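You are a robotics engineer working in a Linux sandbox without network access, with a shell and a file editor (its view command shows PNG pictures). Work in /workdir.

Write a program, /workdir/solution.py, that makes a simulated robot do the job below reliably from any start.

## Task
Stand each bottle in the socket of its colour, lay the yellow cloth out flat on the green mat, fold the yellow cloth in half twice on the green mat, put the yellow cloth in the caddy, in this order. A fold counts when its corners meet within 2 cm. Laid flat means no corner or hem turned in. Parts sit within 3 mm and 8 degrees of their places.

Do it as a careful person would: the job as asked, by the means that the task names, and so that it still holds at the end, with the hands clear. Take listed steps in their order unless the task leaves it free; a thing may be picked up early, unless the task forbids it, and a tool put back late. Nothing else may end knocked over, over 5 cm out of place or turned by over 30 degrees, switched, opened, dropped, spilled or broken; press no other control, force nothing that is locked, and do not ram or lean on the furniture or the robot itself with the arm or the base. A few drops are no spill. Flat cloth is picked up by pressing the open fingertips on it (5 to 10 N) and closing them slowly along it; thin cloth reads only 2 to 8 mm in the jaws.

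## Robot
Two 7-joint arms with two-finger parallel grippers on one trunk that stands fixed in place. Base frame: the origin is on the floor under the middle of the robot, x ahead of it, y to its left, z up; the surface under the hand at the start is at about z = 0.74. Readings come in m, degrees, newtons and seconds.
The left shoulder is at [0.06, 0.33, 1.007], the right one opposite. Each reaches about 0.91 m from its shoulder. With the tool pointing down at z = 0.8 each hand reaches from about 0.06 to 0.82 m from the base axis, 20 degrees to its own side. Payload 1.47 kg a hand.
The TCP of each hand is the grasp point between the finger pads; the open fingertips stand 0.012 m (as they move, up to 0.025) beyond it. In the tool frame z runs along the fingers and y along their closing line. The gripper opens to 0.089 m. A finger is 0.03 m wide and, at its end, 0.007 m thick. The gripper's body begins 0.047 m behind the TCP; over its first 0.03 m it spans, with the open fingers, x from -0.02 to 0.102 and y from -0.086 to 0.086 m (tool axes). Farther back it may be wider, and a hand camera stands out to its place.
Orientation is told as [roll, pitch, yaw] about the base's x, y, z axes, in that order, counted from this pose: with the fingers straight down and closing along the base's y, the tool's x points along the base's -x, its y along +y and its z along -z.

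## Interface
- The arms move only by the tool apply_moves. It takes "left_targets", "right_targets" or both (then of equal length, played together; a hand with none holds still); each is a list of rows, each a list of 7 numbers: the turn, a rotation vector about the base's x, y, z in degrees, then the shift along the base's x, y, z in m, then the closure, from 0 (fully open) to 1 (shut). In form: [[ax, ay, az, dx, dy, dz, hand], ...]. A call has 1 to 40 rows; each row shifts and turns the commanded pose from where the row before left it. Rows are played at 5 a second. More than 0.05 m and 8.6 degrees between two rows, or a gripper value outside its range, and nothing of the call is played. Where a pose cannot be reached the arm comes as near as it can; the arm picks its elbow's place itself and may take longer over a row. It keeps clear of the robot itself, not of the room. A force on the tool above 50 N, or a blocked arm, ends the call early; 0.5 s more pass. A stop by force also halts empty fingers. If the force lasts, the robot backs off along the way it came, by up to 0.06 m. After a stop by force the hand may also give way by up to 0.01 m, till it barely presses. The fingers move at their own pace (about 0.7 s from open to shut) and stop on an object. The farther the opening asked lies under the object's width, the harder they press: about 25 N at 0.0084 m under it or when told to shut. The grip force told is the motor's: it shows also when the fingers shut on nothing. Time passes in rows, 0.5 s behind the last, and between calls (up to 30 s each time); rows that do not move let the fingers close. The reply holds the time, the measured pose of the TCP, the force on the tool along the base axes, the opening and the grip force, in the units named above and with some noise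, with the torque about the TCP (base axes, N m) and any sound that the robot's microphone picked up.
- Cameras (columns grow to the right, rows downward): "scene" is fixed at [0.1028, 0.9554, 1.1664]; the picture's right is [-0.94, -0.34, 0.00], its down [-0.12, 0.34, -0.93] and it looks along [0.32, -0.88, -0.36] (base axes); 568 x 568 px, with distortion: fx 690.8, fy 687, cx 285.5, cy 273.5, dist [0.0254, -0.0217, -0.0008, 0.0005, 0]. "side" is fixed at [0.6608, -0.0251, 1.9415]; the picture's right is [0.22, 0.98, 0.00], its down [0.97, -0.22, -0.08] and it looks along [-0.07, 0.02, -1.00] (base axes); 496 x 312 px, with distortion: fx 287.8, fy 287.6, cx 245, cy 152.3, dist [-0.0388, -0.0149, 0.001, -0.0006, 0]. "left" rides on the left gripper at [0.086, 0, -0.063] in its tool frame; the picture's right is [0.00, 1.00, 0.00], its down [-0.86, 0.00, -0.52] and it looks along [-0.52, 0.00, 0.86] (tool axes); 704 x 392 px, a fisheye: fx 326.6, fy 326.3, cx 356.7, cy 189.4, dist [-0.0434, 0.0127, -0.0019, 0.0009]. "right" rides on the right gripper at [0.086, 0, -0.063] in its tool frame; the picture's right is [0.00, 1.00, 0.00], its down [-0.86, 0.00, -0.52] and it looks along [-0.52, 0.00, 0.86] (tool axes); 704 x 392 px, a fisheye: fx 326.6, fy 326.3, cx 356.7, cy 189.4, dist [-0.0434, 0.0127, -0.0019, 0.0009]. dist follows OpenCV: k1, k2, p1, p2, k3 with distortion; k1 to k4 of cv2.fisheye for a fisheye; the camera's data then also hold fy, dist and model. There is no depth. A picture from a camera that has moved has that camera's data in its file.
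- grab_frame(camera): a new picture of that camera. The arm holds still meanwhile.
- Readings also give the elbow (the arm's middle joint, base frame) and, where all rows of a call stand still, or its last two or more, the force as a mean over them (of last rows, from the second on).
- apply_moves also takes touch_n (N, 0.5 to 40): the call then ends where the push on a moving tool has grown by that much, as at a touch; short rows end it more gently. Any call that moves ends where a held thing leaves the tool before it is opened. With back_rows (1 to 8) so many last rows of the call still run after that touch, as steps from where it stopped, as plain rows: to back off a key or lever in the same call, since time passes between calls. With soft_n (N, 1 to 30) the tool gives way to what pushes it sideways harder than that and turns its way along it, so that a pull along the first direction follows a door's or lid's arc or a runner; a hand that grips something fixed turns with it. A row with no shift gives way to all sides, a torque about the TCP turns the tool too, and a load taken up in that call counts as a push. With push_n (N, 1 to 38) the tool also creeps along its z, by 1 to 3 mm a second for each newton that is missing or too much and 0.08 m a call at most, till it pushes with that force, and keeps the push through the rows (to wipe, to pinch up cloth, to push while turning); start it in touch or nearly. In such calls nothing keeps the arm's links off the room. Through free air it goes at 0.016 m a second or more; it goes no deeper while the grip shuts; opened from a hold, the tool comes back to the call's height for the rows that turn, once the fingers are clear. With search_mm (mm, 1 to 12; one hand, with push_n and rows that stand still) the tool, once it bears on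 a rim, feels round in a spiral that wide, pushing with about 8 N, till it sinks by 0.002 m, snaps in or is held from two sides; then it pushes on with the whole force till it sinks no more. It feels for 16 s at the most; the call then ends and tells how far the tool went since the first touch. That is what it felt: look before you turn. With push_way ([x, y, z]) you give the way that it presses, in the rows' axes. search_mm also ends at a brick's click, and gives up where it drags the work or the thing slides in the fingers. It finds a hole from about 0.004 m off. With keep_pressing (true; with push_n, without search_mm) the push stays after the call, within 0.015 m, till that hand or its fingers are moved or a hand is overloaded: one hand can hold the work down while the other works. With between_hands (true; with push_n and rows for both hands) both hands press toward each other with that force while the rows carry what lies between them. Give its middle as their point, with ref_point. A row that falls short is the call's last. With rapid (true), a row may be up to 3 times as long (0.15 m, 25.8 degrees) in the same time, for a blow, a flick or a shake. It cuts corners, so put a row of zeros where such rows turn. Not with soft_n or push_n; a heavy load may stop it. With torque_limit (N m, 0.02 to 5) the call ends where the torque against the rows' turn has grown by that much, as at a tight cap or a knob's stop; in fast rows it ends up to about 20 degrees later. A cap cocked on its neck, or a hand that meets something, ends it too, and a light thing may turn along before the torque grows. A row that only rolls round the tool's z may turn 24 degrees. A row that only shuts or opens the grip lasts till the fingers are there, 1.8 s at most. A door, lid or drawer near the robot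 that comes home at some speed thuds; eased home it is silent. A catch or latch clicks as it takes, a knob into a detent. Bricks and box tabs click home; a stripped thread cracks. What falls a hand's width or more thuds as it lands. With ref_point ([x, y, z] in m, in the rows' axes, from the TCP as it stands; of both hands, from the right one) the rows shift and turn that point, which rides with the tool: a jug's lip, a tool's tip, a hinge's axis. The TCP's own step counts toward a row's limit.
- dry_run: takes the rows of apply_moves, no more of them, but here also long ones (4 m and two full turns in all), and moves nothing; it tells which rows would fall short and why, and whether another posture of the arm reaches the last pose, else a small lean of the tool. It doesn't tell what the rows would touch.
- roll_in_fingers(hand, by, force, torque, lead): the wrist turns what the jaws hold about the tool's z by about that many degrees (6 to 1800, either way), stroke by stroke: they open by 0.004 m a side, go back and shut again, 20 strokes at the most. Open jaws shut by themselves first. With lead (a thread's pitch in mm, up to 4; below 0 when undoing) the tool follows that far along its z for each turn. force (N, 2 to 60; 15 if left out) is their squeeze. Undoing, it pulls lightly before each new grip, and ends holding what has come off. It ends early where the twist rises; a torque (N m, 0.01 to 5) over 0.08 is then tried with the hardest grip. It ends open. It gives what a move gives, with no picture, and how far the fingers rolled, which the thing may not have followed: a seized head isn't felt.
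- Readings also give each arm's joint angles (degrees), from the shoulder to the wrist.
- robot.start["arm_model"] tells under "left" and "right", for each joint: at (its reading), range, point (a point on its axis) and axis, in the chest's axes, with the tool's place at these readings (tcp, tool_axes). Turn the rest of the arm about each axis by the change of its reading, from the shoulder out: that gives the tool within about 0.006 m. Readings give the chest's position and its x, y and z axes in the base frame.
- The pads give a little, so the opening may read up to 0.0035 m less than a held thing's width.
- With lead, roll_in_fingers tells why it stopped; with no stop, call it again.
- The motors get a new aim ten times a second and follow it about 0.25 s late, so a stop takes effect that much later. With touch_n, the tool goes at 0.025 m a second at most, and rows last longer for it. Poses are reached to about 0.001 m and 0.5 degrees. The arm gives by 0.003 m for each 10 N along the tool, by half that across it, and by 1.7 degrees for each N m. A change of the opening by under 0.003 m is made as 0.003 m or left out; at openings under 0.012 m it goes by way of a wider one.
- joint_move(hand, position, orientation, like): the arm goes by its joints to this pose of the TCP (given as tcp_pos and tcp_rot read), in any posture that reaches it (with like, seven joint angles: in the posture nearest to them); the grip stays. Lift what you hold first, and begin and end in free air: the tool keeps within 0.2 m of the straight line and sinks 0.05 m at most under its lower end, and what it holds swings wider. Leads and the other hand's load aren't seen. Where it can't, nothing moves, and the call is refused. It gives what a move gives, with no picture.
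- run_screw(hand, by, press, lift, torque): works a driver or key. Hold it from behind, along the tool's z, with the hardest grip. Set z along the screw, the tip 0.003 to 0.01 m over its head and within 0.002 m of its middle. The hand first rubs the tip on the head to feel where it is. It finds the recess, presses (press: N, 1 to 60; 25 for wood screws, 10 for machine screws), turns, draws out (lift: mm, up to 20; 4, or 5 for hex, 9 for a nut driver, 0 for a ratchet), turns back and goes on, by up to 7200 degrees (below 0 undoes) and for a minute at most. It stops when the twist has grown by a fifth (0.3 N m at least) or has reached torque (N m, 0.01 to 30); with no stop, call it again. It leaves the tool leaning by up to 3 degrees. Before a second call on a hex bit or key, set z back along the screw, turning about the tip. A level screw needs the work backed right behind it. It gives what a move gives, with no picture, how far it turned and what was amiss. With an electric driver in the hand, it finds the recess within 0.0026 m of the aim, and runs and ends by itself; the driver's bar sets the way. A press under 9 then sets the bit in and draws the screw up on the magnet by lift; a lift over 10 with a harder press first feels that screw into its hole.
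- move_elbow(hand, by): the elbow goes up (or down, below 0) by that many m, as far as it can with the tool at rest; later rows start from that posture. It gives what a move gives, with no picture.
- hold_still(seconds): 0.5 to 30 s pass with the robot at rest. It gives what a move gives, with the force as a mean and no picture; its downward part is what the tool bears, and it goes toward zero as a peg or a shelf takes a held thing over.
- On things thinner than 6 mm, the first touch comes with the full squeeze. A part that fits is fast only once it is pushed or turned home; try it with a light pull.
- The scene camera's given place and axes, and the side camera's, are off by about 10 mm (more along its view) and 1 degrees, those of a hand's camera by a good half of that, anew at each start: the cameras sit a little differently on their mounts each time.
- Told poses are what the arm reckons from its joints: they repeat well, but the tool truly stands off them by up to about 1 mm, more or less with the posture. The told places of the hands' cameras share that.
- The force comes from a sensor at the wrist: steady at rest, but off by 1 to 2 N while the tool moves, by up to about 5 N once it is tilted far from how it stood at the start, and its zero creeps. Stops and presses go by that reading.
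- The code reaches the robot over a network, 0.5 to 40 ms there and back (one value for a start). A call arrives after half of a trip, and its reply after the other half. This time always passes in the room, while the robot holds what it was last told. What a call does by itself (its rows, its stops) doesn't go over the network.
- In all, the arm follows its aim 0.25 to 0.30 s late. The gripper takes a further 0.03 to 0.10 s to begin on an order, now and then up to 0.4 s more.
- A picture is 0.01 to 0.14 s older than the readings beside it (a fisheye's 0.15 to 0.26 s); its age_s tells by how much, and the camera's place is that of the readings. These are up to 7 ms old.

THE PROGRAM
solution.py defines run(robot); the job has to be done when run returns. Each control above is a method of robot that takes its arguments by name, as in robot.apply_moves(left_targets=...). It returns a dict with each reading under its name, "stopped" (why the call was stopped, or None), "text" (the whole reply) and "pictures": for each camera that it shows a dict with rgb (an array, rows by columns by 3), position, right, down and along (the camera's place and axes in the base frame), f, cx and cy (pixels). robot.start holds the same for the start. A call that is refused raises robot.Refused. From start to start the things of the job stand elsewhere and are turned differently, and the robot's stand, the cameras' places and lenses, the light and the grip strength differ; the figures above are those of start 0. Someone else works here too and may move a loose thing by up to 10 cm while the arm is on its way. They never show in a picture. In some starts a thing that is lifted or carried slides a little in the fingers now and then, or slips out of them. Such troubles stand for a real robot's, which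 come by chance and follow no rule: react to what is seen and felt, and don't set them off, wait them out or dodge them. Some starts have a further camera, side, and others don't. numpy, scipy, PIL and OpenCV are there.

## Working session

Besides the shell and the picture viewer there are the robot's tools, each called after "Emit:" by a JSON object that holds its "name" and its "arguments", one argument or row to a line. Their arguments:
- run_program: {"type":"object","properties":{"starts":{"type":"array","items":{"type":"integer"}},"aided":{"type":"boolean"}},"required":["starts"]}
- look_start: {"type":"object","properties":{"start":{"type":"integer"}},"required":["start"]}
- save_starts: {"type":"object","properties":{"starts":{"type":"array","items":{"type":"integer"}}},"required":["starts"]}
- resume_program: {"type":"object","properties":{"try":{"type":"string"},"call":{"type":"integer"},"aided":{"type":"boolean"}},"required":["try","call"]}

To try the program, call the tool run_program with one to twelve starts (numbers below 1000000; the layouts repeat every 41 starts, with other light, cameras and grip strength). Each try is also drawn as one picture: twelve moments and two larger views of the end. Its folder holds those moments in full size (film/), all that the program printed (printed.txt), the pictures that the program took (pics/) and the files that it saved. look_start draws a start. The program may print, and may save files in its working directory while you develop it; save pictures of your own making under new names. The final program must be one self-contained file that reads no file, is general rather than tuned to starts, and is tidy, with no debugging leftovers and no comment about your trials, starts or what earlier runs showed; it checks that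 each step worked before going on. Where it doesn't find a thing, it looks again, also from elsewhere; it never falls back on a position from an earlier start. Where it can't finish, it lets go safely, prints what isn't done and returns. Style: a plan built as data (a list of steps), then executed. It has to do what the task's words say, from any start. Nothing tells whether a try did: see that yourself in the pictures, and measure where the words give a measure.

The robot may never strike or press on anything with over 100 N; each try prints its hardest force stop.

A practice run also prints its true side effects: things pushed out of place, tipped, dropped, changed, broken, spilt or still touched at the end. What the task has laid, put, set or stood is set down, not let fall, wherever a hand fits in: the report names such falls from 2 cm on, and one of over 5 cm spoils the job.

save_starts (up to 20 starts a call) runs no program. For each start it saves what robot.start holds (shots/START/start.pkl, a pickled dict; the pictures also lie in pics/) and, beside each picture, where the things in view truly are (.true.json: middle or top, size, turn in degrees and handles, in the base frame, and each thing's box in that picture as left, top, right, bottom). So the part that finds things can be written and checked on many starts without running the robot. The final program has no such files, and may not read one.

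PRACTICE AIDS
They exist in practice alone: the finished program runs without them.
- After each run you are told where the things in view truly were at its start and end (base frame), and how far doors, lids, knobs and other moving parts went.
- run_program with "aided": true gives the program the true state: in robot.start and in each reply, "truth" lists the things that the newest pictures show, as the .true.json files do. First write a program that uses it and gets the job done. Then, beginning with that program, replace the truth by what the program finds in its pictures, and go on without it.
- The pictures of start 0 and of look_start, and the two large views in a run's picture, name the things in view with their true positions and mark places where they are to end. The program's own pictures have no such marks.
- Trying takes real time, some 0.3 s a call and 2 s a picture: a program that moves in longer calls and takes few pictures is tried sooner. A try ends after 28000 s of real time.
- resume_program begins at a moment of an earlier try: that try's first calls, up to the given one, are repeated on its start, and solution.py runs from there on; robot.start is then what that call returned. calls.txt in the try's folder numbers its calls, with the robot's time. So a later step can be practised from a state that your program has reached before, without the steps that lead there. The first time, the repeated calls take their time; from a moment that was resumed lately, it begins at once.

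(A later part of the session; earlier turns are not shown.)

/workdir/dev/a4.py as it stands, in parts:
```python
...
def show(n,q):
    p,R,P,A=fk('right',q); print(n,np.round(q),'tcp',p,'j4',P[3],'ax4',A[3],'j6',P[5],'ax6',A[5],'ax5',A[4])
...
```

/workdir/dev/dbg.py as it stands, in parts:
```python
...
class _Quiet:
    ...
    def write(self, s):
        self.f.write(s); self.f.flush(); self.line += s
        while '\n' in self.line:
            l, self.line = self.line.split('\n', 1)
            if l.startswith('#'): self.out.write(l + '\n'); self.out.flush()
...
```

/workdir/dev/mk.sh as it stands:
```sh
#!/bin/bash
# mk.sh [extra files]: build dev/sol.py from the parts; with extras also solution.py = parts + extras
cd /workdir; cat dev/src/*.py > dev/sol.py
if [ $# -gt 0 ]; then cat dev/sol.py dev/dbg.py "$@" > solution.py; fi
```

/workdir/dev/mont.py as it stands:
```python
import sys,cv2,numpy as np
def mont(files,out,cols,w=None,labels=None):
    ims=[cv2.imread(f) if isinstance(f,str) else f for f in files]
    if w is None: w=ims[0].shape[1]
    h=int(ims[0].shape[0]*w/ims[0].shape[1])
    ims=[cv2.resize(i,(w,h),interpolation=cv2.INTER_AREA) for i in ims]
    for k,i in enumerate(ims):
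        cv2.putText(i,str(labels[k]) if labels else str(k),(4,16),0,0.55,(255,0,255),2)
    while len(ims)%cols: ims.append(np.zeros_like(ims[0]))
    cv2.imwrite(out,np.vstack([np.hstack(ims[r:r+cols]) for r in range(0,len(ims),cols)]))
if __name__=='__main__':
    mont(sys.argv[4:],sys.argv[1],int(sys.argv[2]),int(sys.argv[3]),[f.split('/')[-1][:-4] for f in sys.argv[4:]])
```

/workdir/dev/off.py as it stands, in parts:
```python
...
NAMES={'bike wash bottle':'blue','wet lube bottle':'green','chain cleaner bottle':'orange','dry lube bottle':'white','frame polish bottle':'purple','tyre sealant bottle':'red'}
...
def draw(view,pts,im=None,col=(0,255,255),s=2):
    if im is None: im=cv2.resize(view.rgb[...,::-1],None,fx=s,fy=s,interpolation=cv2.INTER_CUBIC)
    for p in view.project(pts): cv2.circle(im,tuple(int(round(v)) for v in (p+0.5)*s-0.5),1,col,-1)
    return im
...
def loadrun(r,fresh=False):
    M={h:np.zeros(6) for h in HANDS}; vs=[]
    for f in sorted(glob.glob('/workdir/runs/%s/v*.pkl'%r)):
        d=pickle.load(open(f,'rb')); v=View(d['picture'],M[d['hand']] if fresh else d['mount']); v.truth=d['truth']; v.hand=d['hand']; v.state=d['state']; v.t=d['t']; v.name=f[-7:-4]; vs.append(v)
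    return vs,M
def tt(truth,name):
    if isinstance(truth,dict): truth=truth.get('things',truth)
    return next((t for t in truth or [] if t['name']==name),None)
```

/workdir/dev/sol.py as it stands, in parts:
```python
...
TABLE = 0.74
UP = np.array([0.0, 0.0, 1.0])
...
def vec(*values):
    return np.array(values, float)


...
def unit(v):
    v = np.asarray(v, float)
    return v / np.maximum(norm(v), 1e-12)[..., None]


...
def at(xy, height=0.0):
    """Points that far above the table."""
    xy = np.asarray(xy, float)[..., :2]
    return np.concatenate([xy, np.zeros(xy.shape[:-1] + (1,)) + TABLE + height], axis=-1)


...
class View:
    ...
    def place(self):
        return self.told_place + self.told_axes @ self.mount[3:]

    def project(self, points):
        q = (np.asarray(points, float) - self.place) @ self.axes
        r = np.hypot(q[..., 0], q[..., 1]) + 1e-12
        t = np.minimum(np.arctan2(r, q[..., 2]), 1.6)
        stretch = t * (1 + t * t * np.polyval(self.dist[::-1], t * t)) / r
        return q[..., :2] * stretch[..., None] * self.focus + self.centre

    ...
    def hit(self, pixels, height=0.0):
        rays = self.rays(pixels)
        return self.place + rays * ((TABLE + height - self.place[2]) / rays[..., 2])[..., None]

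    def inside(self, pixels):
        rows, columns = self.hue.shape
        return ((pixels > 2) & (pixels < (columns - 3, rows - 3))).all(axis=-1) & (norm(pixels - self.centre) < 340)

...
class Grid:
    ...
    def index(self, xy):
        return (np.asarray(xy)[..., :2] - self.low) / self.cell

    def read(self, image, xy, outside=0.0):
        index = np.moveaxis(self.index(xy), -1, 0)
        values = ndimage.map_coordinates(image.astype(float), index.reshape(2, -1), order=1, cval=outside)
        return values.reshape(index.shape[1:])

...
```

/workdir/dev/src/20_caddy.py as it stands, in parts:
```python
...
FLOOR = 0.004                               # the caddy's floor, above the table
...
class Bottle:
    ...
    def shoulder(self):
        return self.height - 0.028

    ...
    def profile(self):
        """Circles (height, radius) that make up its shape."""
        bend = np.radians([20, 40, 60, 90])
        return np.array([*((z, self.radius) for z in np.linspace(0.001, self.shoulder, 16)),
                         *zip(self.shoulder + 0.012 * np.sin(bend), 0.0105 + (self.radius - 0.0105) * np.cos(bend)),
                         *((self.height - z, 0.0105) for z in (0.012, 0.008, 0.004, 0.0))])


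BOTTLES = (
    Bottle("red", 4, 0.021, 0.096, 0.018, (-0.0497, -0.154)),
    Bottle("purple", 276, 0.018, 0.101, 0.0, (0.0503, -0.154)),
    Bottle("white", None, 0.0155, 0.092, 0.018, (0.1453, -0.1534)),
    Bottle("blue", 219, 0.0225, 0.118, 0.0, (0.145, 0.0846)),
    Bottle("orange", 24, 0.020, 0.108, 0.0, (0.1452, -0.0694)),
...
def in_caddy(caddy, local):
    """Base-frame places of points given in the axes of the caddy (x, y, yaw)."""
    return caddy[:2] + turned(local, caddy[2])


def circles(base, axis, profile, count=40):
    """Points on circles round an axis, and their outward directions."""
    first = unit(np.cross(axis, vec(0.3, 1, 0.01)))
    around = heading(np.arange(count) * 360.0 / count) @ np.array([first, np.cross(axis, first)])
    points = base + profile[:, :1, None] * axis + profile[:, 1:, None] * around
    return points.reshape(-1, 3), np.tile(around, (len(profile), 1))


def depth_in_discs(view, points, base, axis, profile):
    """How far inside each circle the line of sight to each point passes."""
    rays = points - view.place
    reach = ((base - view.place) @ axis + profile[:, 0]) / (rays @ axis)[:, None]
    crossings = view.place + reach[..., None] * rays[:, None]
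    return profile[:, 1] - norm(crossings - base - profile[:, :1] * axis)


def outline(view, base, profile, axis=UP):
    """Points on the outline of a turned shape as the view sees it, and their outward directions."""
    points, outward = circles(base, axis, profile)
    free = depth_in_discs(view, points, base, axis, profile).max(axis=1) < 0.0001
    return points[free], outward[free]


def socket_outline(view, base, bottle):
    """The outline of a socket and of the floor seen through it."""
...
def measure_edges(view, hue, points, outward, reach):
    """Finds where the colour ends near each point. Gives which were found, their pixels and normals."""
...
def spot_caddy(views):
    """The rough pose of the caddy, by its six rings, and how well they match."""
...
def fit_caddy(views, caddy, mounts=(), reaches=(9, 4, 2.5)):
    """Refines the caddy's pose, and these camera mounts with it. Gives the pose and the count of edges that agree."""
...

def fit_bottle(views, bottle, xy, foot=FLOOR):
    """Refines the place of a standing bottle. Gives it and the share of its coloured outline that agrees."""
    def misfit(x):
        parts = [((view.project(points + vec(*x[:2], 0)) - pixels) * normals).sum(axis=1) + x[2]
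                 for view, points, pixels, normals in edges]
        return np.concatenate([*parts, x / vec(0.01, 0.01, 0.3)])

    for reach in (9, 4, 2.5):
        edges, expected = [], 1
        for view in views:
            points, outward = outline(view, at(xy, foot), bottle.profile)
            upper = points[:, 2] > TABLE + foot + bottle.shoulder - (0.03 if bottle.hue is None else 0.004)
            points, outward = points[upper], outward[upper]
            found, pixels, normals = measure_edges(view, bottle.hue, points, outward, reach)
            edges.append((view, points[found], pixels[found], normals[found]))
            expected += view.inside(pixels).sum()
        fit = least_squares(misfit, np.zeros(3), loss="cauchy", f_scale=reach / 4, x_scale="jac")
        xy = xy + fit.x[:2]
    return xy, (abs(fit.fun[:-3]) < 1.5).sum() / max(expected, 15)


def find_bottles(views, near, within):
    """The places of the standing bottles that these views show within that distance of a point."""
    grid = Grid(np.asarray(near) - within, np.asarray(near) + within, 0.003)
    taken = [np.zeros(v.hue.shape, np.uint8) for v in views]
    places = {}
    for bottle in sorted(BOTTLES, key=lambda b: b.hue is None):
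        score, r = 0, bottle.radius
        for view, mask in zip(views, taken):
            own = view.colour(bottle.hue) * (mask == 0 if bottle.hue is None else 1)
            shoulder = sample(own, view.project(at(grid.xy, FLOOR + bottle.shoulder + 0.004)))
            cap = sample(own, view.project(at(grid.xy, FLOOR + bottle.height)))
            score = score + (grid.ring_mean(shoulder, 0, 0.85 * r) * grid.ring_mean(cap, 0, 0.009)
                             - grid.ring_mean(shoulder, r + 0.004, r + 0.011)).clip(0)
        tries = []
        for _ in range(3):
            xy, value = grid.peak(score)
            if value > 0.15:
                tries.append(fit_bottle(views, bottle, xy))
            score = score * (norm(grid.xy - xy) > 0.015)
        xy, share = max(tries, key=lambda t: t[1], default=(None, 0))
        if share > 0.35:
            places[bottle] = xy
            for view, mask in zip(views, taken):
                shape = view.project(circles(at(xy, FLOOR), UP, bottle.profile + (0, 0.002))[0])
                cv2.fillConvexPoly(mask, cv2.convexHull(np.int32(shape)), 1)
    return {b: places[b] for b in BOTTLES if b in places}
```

```bash
cd /workdir; for s in 0 1 3 8 12 17 20 34; do echo "== $s"; grep -E "^(hover|depth|placed)|left the|reach|leant|blocked" runs/033_start$s/log.txt | cut -c1-200 | paste - - - | sed 's/  */ /g; s/\(0\.[0-9][0-9][0-9][0-9]\)[0-9]*/\1/g'; done
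```

```text
== 0
hover red right [ 0.5061 -0.012 ] [-0.0008 0.0004] 0.7619	depth [-0.0003 0.0001 0.0002]	placed [-0.0002 -0.0004] 0.5476
hover purple right [0.4914 0.0669] [ 0.0008 -0.0002] 0.9534	depth [0.0001 0. 0.0002]	placed [ 0.0004 -0.0002] 0.8604
hover white right [0.493 0.1388] [ 0.0015 -0.0008] 0.7462	depth [-0.0003 0.001 0.0003]	placed [-0.0009 0.0004] 0.6212
hover blue right [ 0.4017 -0.0229] [0.0003 0. ] 0.5405	depth [0.0001 0.0006 0. ]	placed [0.0008 0.0004] 0.6486
hover orange right [0.3907 0.1287] [0.0008 0.0007] 0.6511	depth [-0.0005 0.0004 0.0001]	placed [ 0.0002 -0.0001] 0.9534
hover green left [0.3853 0.0532] [-0.0009 -0.0006] 0.8333	depth [ 0.0003 -0.0008 0.0221]	placed [-0.0006 -0.0009] 0.9285
== 1
hover red right [ 0.4747 -0.1139] [-0.0001 0.001 ] 0.6	depth [0.0001 0.0005 0.0005]	placed [0.0004 0.0012] 0.525
hover purple right [ 0.4654 -0.0333] [0.0001 0.0005] 0.8372	depth [-0.0001 0.0002 -0.0001]	placed [-0.0004 0.0011] 0.775
hover white right [0.4718 0.0379] [-0.0001 -0.0002] 0.7230	depth [0.0002 0. 0.0245]	placed [-0.0011 -0.0004] 0.7846
hover blue right [ 0.3685 -0.116 ] [0.0004 0.0005] 0.4883	depth [ 0.0003 -0.0005 0.0015]	placed [ 0. -0.0006] 0.8604
hover orange right [0.3704 0.0365] [0.0004 0.001 ] 0.5365	depth [0.0001 0.001 0.0007]	placed [-0.0001 0.0011] 0.9285
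hover green right [ 0.3609 -0.0392] [ 0.0012 -0.0004] 0.9268	depth [0.0004 0.0003 0.0013]	placed [ 0.0003 -0. ] 0.9
== 3
hover red right [ 0.4229 -0.1159] [-0.001 -0.0003] 0.5476	depth [0.0001 0.0001 0.0005]	placed [-0.0015 0.001 ] 0.5714
hover purple right [ 0.4152 -0.036 ] [ 0.0005 -0.001 ] 0.8636	depth [ 0.0002 -0.0001 0.0001]	placed [ 0.0008 -0.0006] 0.8
hover white right [0.4215 0.0351] [-0.0003 -0.0013] 0.6969	depth [-0.0005 -0.0005 0.022 ]	placed [ 0.0005 -0.001 ] 0.7575
hover blue right [ 0.3179 -0.1176] [ 0.0006 -0.0005] 0.6818	depth [ 0.0006 -0. 0.0003]	placed [ 0.0003 -0.0004] 0.7142
hover orange right [0.3204 0.0333] [ 0.0001 -0.0011] 0.2790		
== 8
hover red left [0.5894 0.0833] [ 0.0001 -0.0013] 0.375	depth [-0.0002 -0.0004 -0.0001]	placed [-0.0001 -0.0004] 0.5365
hover purple left [0.5971 0.0037] [-0.0005 -0.0006] 0.9268	depth [-0.0004 -0.0008 0.0006]	placed [ 0. -0.0006] 0.9285
hover white right [ 0.5902 -0.0683] [ 0.0002 -0.0002] 0.8070	depth [-0.0002 0.0004 -0.0003]	placed [0. 0.0005] 0.7068
hover blue right [0.6951 0.0845] [-0.0007 -0.0008] 0.8333	depth [-0.0003 -0. -0.0002]	placed [0.0002 0.0005] 0.7333
hover orange right [ 0.6926 -0.0665] [0.0008 0.0002] 0.9302	depth [ 0.0001 0.0007 -0.0001]	placed [0.0003 0.0007] 0.8809
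hover green right [0.7028 0.0069] [-0.0002 0.0001] 0.9268	depth [0.0002 0.0009 0.0216]	placed [-0.0002 -0.0003] 0.9
== 12
hover red right [0.4795 0.0169] [-0.0002 -0.0018] 0.3170		
== 17
hover red right [ 0.4134 -0.0448] [ 0.0001 -0.0007] 0.4878	depth [ 0.0008 -0.0005 0.0002]	placed [ 0.0008 -0.0007] 0.775
hover purple right [ 0.4236 -0.1244] [-0.0001 -0.0004] 0.9777	depth [ 0.0002 -0.0003 0.0006]	placed [0.0007 0.0003] 0.9777
hover white right [ 0.4176 -0.1968] [ 0.0001 -0.0002] 0.6666	depth [0.0007 0. 0.0005]	placed [0.0002 0.0004] 0.7758
hover blue right [ 0.52 -0.0405] [-0.0001 0.0001] 0.7804	depth [-0.0002 0.0004 0.0006]	placed [0.0006 0.0009] 0.7317
hover orange right [ 0.5198 -0.1925] [0.0002 0.0001] 0.6666	depth [0.001 0.0006 0.0007]	placed [ 0.0006 -0. ] 0.7209
hover green right [ 0.5284 -0.119 ] [-0.0004 -0.0004] 0.9512	depth [ 0.0001 0.0001 -0.0003]	placed [ 0.0002 -0.0007] 0.9
== 20
hover red left [0.547 0.0489] [-0.0009 0.0035] 0.7804	depth [-0.0002 0.0004 0.0231]	placed [-0.0018 0.0023] 0.8536
hover purple left [0.6258 0.06 ] [-0.0014 0.0007] 0.9555	depth [ 0.0004 -0.0003 -0.0002]	placed [-0.0008 -0.0012] 0.9069
hover white right [0.6998 0.0562] [-0.0003 -0.0006] 0.8888	depth [ 0.0005 -0.0004 -0.0001]	placed [0.0005 0.0002] 0.8333
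hover blue right [0.5402 0.1518] [ 0.0019 -0.0013] 0.6486	depth [ 0.0008 0.0006 -0.0006]	placed [0.0007 0.0008] 0.6486
hover orange left [0.6894 0.1598] [-0.001 0.0006] 0.6666	depth [ 0.0005 -0. 0.0234]	placed [0.0008 0.0003] 0.8333
hover green right [0.6175 0.1631] [ 0.0006 -0.0009] 0.975	depth [-0. 0.0004 -0.0002]	placed [-0.0007 0.001 ] 0.925
== 34
hover red right [ 0.5241 -0.2162] [-0.0003 -0.0004] 0.65	depth [ 0.0005 -0.0003 0.0004]	placed [ 0.0001 -0.0004] 0.4523
hover purple right [ 0.5163 -0.1354] [ 0.0009 -0.0002] 0.9210	depth [-0. 0.0001 -0.0001]	placed [ 0.0001 -0.0005] 0.8205
hover white right [ 0.5229 -0.0645] [ 0.0002 -0.0008] 0.6027	depth [ 0.0002 -0.0002 -0.0004]	placed [ 0.0015 -0. ] 0.6716
hover blue right [ 0.4194 -0.2174] [ 0.0012 -0.0005] 0.7435	depth [-0. 0.0007 0.0007]	placed [-0.0003 0.0003] 0.7560
hover orange right [ 0.4213 -0.0659] [ 0.0007 -0.0004] 0.6666	depth [ 0.0006 -0. -0.0002]	placed [ 0.0007 -0.0008] 0.8048
hover green right [ 0.411 -0.1403] [ 0.0008 -0.0008] 0.9756	depth [-0. -0.0003 -0.0002]	placed [-0.0001 0.0005] 0.8780
```

```bash
cd /workdir/dev; cat > a7.py <<'E'
from off import *
vs,M=loadrun('033_start1')
ims=[]
c=vec(0.425,-0.041,0)
for k in (0,2,3,4):
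    b=BOTTLES[k]
    for j in range(3):
        v=vs[8+4*k+j]; n=[n for n in NAMES if NAMES[n]==b.name][0]; t=tt(v.truth,n)
        im=draw(v,outline(v,vec(*t['centre'][:2],t['foot_top_z'][0]),b.profile)[0])
        if j==2: draw(v,socket_outline(v,at(in_caddy(c,b.socket),FLOOR),b)[0],im,(255,0,255))
        ims.append(im[120:720,414:1014])
mont(ims,'m1.png',3,450)
E
python3 a7.py
```

```text
(no output)
```

View /workdir/dev/m1.png

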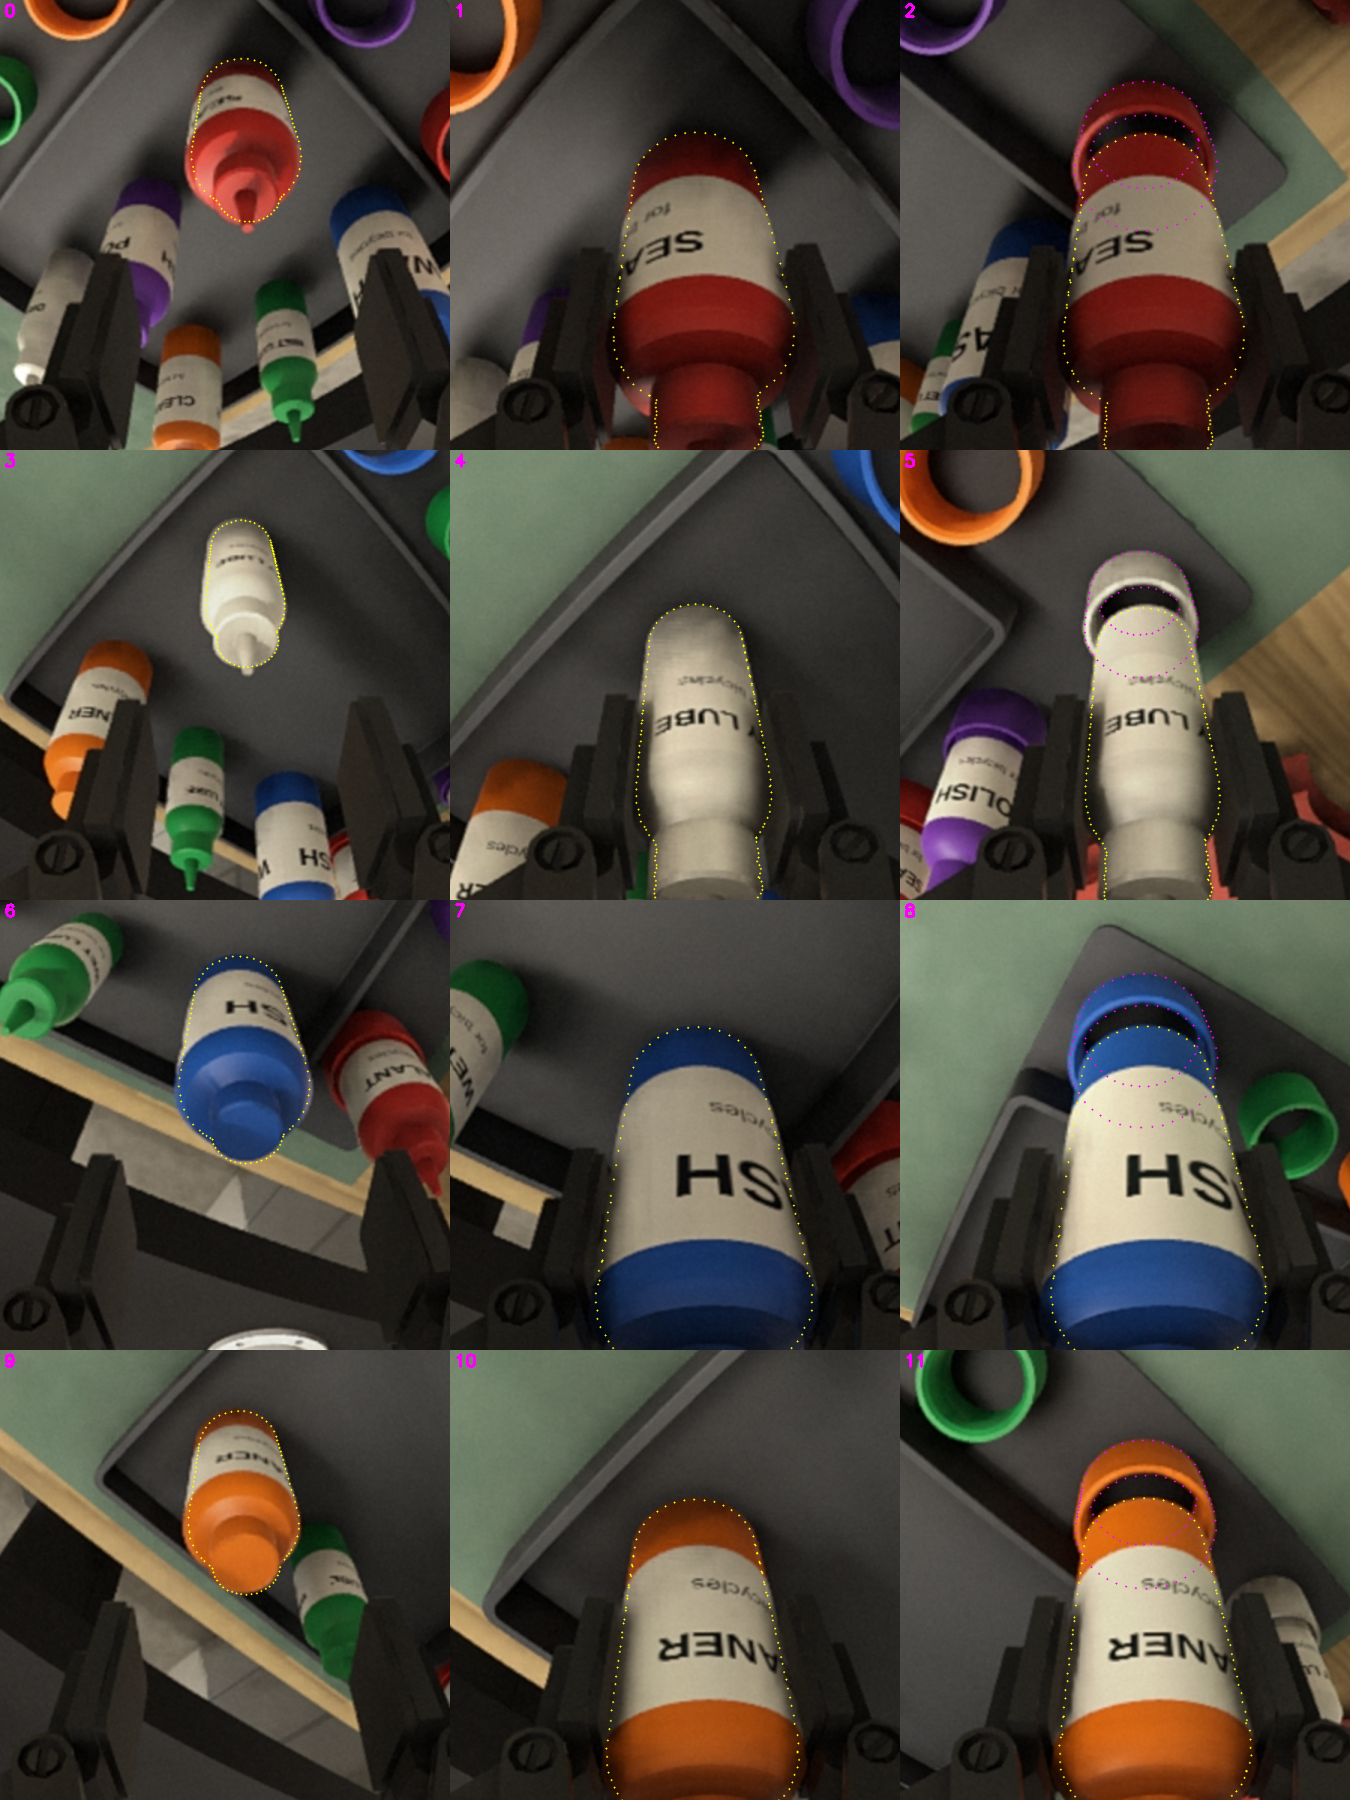

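```bash
cd /workdir/dev; cat > a8.py <<'E'
from off import *
from scipy.optimize import minimize
V=[]
for s in (0,1,8,17,34):
    vs,M=loadrun('033_start%d'%s,True); c,_=spot_caddy(vs[:2]); fit_caddy(vs[:8],c,list(M.values())); V.append(vs)
def prof(b,p):
    sh,rise,cap,H,f,g=p
    return np.array([*((z,b.radius) for z in np.linspace(0.001,sh,12)),(sh+g*rise,b.radius*f),(sh+rise,cap),*((z,cap) for z in np.linspace(sh+rise+0.003,H,4))])
for k,b in enumerate(BOTTLES):
    n=[n for n in NAMES if NAMES[n]==b.name][0]; E=[]
    for vs in V:
        for v in vs[2:8]+[vs[8+4*k],vs[11+4*k]]:
            t=tt(v.truth,n)
            if not t: continue
            base=vec(*t['centre'][:2],0.744); P,o=outline(v,base,b.profile); f,px,nn=measure_edges(v,b.hue,P,o,5)
            f&=(P[:,2]>0.744+b.shoulder-0.004)|(P[:,2]<0.77)
            if f.sum()>8: E.append((v,base,v.hit(px[f],0.05)))
    def res(x):
        out=[]
        for i,(v,base,Q) in enumerate(E):
            out.append(depth_in_discs(v,Q,base+vec(*x[6+2*i:8+2*i],0),UP,prof(b,x[:6])).max(1)*1000)
        return np.concatenate(out+[x[6:]*3000,[(x[4]-0.85)*20,(x[5]-0.6)*20,(x[1]-0.012)*1000]])
    f=least_squares(res,np.r_[b.shoulder,0.012,0.0105,b.height,0.85,0.6,np.zeros(2*len(E))],loss='soft_l1',f_scale=0.3,x_scale='jac',max_nfev=15)
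    print(b.name,b.shoulder,b.height,f.x[:6],np.median(abs(f.fun)),len(E))
E
time python3 a8.py
```

```text
red 0.068 0.096 [0.0761 0.0121 0.011  0.0973 0.8071 0.5851] 0.2976431303556536 40
purple 0.07300000000000001 0.101 [0.0773 0.0113 0.011  0.1008 0.9137 0.4847] 0.22888346642084556 40
white 0.064 0.092 [0.073  0.0104 0.011  0.0931 0.8251 0.45  ] 0.28228082493852047 38
blue 0.09 0.118 [0.0945 0.0118 0.011  0.1176 0.945  0.3592] 0.24977349492810372 39
orange 0.08 0.108 [0.0868 0.0119 0.0111 0.1078 0.7889 0.5956] 0.20865242780817878 39
green 0.064 0.092 [0.0707 0.0106 0.011  0.0925 0.8306 0.5934] 0.22574611099061664 40
real	0m34.050s
user	0m41.836s
sys	0m0.863s
```

```bash
cd /workdir/dev; python3 - <<'E'
s=open('src/20_caddy.py').read()
s=s.replace("0.021, 0.096, 0.018","0.021, 0.097, 0.017").replace("0.0155, 0.092, 0.018","0.0155, 0.093, 0.017")
s=s.replace("return self.height - 0.028","return self.height - 0.0225")
a=s.index("        bend = np.radians([20"); b=s.index("BOTTLES = (")
s=s[:a]+'''        return np.array([*((z, self.radius) for z in np.linspace(0.001, self.shoulder, 16)),
                         (self.shoulder + 0.0055, 0.87 * self.radius),
                         *((self.height - z, 0.011) for z in (0.0115, 0.008, 0.004, 0.0))])


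'''+s[b:]
a=s.index("def fit_bottle("); b=s.index("def find_bottles(")
s=s[:a]+'''def fit_place(views, hue, shape, xy, reaches=(9, 4, 2.5)):
    """Refines the place of a thing whose outline shape(view, xy) gives. Also gives the share that agrees."""
    def misfit(x):
        parts = [((view.project(points + vec(*x[:2], 0)) - pixels) * normals).sum(axis=1) + x[2]
                 for view, points, pixels, normals in edges]
        return np.concatenate([*parts, x / vec(0.01, 0.01, 0.1)])

    for reach in reaches:
        edges, expected = [], 0
        for view in views:
            points, outward = shape(view, xy)
            found, pixels, normals = measure_edges(view, hue, points, outward, reach)
            edges.append((view, points[found], pixels[found], normals[found]))
            expected += view.inside(pixels).sum()
        fit = least_squares(misfit, np.zeros(3), loss="cauchy", f_scale=reach / 4, x_scale="jac")
        xy = xy + fit.x[:2]
    return xy, (abs(fit.fun[:-3]) < 1.5).sum() / max(expected, 12)


def fit_bottle(views, bottle, xy):
    """The place of a standing bottle, by the part of it above the label."""
    def shape(view, xy):
        points, outward = outline(view, at(xy, FLOOR), bottle.profile)
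        upper = points[:, 2] > TABLE + FLOOR + bottle.shoulder - (0.035 if bottle.hue is None else 0.008)
        return points[upper], outward[upper]

    return fit_place(views, bottle.hue, shape, xy)


def miss_at_socket(view, bottle, foot, socket):
    """From the foot of the held bottle to the middle of its socket, or None if either doesn't show."""
    def foot_shape(view, xy):
        points, outward = circles(vec(*xy, foot[2]), UP, bottle.profile[:1], 90)
        near = outward[:, :2] @ unit(view.place[:2] - xy) > 0.55
        return points[near], outward[near]

    def socket_shape(view, xy):
        points, outward = socket_outline(view, at(xy, FLOOR), bottle)
        free = depth_in_discs(view, points, vec(*held, foot[2]), UP, bottle.profile).max(axis=1) < -0.002
        return points[free], outward[free]

    held, held_share = fit_place([view], bottle.hue, foot_shape, foot[:2], (12, 5, 2.5))
    ring, ring_share = fit_place([view], bottle.hue, socket_shape, socket, (7, 4, 2.5))
    return ring - held if min(held_share, ring_share) > 0.4 else None


'''+s[b:]
open('src/20_caddy.py','w').write(s)
E
./mk.sh; cat > a9.py <<'E'
from off import *
for s in (0,1,3,8,17,20,34):
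    vs,M=loadrun('033_start%d'%s); t=tt(vs[3].truth,'caddy'); c=fit_caddy(vs[:8],vec(*t['top'][:2],t['yaw']+90))[0]; out=[]
    for k,b in enumerate(BOTTLES):
        if 10+4*k>=len(vs): break
        v=vs[10+4*k]; n=[n for n in NAMES if NAMES[n]==b.name][0]; t=tt(v.truth,n); S=in_caddy(c,b.socket)
        m=miss_at_socket(v,b,at(S,FLOOR+0.04),S)
        xy,sh=fit_bottle([vs[8+4*k]],b,np.array(tt(vs[8+4*k].truth,n)['centre'][:2]))
        out.append('%s %s %.2f'%(b.name[0],None if m is None else (m*1000).round(1),sh))
    print(s,*out)
E
python3 a9.py; cd ..; ls runs/009_start1/pics runs/018_start1/pics | tr '\n' ' '
```

```text
0 r [-0.5  1.8] 0.90 p [-0.3  1.6] 0.95 w [-0.8  0.5] 0.73 b [-0.2  1.4] 0.86 o [-0.8  2.3] 0.89 g [-1.6 -1.9] 0.78
1 r [-0.5  0.4] 0.73 p [-0.2  0.6] 0.80 w [-1.2 -0.1] 0.75 b [-0.1  0.5] 0.78 o [ 0.4 -0.2] 0.74 g [-0.6 -0.4] 1.00
3 r [ 0.3 -0.2] 0.78 p [-0.3  1.7] 0.88 w [ 0.6 -1.2] 0.72 b [-0.4  0.2] 0.85
runs/009_start1/pics: 019_right.json 019_right.png 021_scene.json 021_scene.png 024_scene.json 024_scene.png 026_side.json 026_side.png 030_left.json 030_left.png 031_side.json 031_side.png  runs/018_start1/pics: 079_scene.json 079_scene.png 081_scene.json 081_scene.png 083_scene.json 083_scene.png 085_scene.json 085_scene.png 086_left.json 086_left.png 087_right.json 087_right.png 090_left.json 090_left.png 091_right.json 091_right.png 093_left.json 093_left.png 094_side.json 094_side.png Traceback (most recent call last):
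  File "/workdir/dev/a9.py", line 7, in <module>
    m=miss_at_socket(v,b,at(S,FLOOR+0.04),S)
  File "/workdir/dev/sol.py", line 603, in miss_at_socket
    ring, ring_share = fit_place([view], bottle.hue, socket_shape, socket, (7, 4, 2.5))
                       ~~~~~~~~~^^^^^^^^^^^^^^^^^^^^^^^^^^^^^^^^^^^^^^^^^^^^^^^^^^^^^^^
  File "/workdir/dev/sol.py", line 572, in fit_place
    found, pixels, normals = measure_edges(view, hue, points, outward, reach)
                             ~~~~~~~~~~~~~^^^^^^^^^^^^^^^^^^^^^^^^^^^^^^^^^^^
  File "/workdir/dev/sol.py", line 490, in measure_edges
    rgb = sample(view.rgb, line)
  File "/workdir/dev/sol.py", line 206, in sample
    out = cv2.remap(image.astype(np.float32), grid[..., 0], grid[..., 1], cv2.INTER_LINEAR)
cv2.error: OpenCV(4.12.0) /io/opencv/modules/imgproc/src/imgwarp.cpp:1703: error: (-215:Assertion failed) !_map1.empty() in function 'remap'
```

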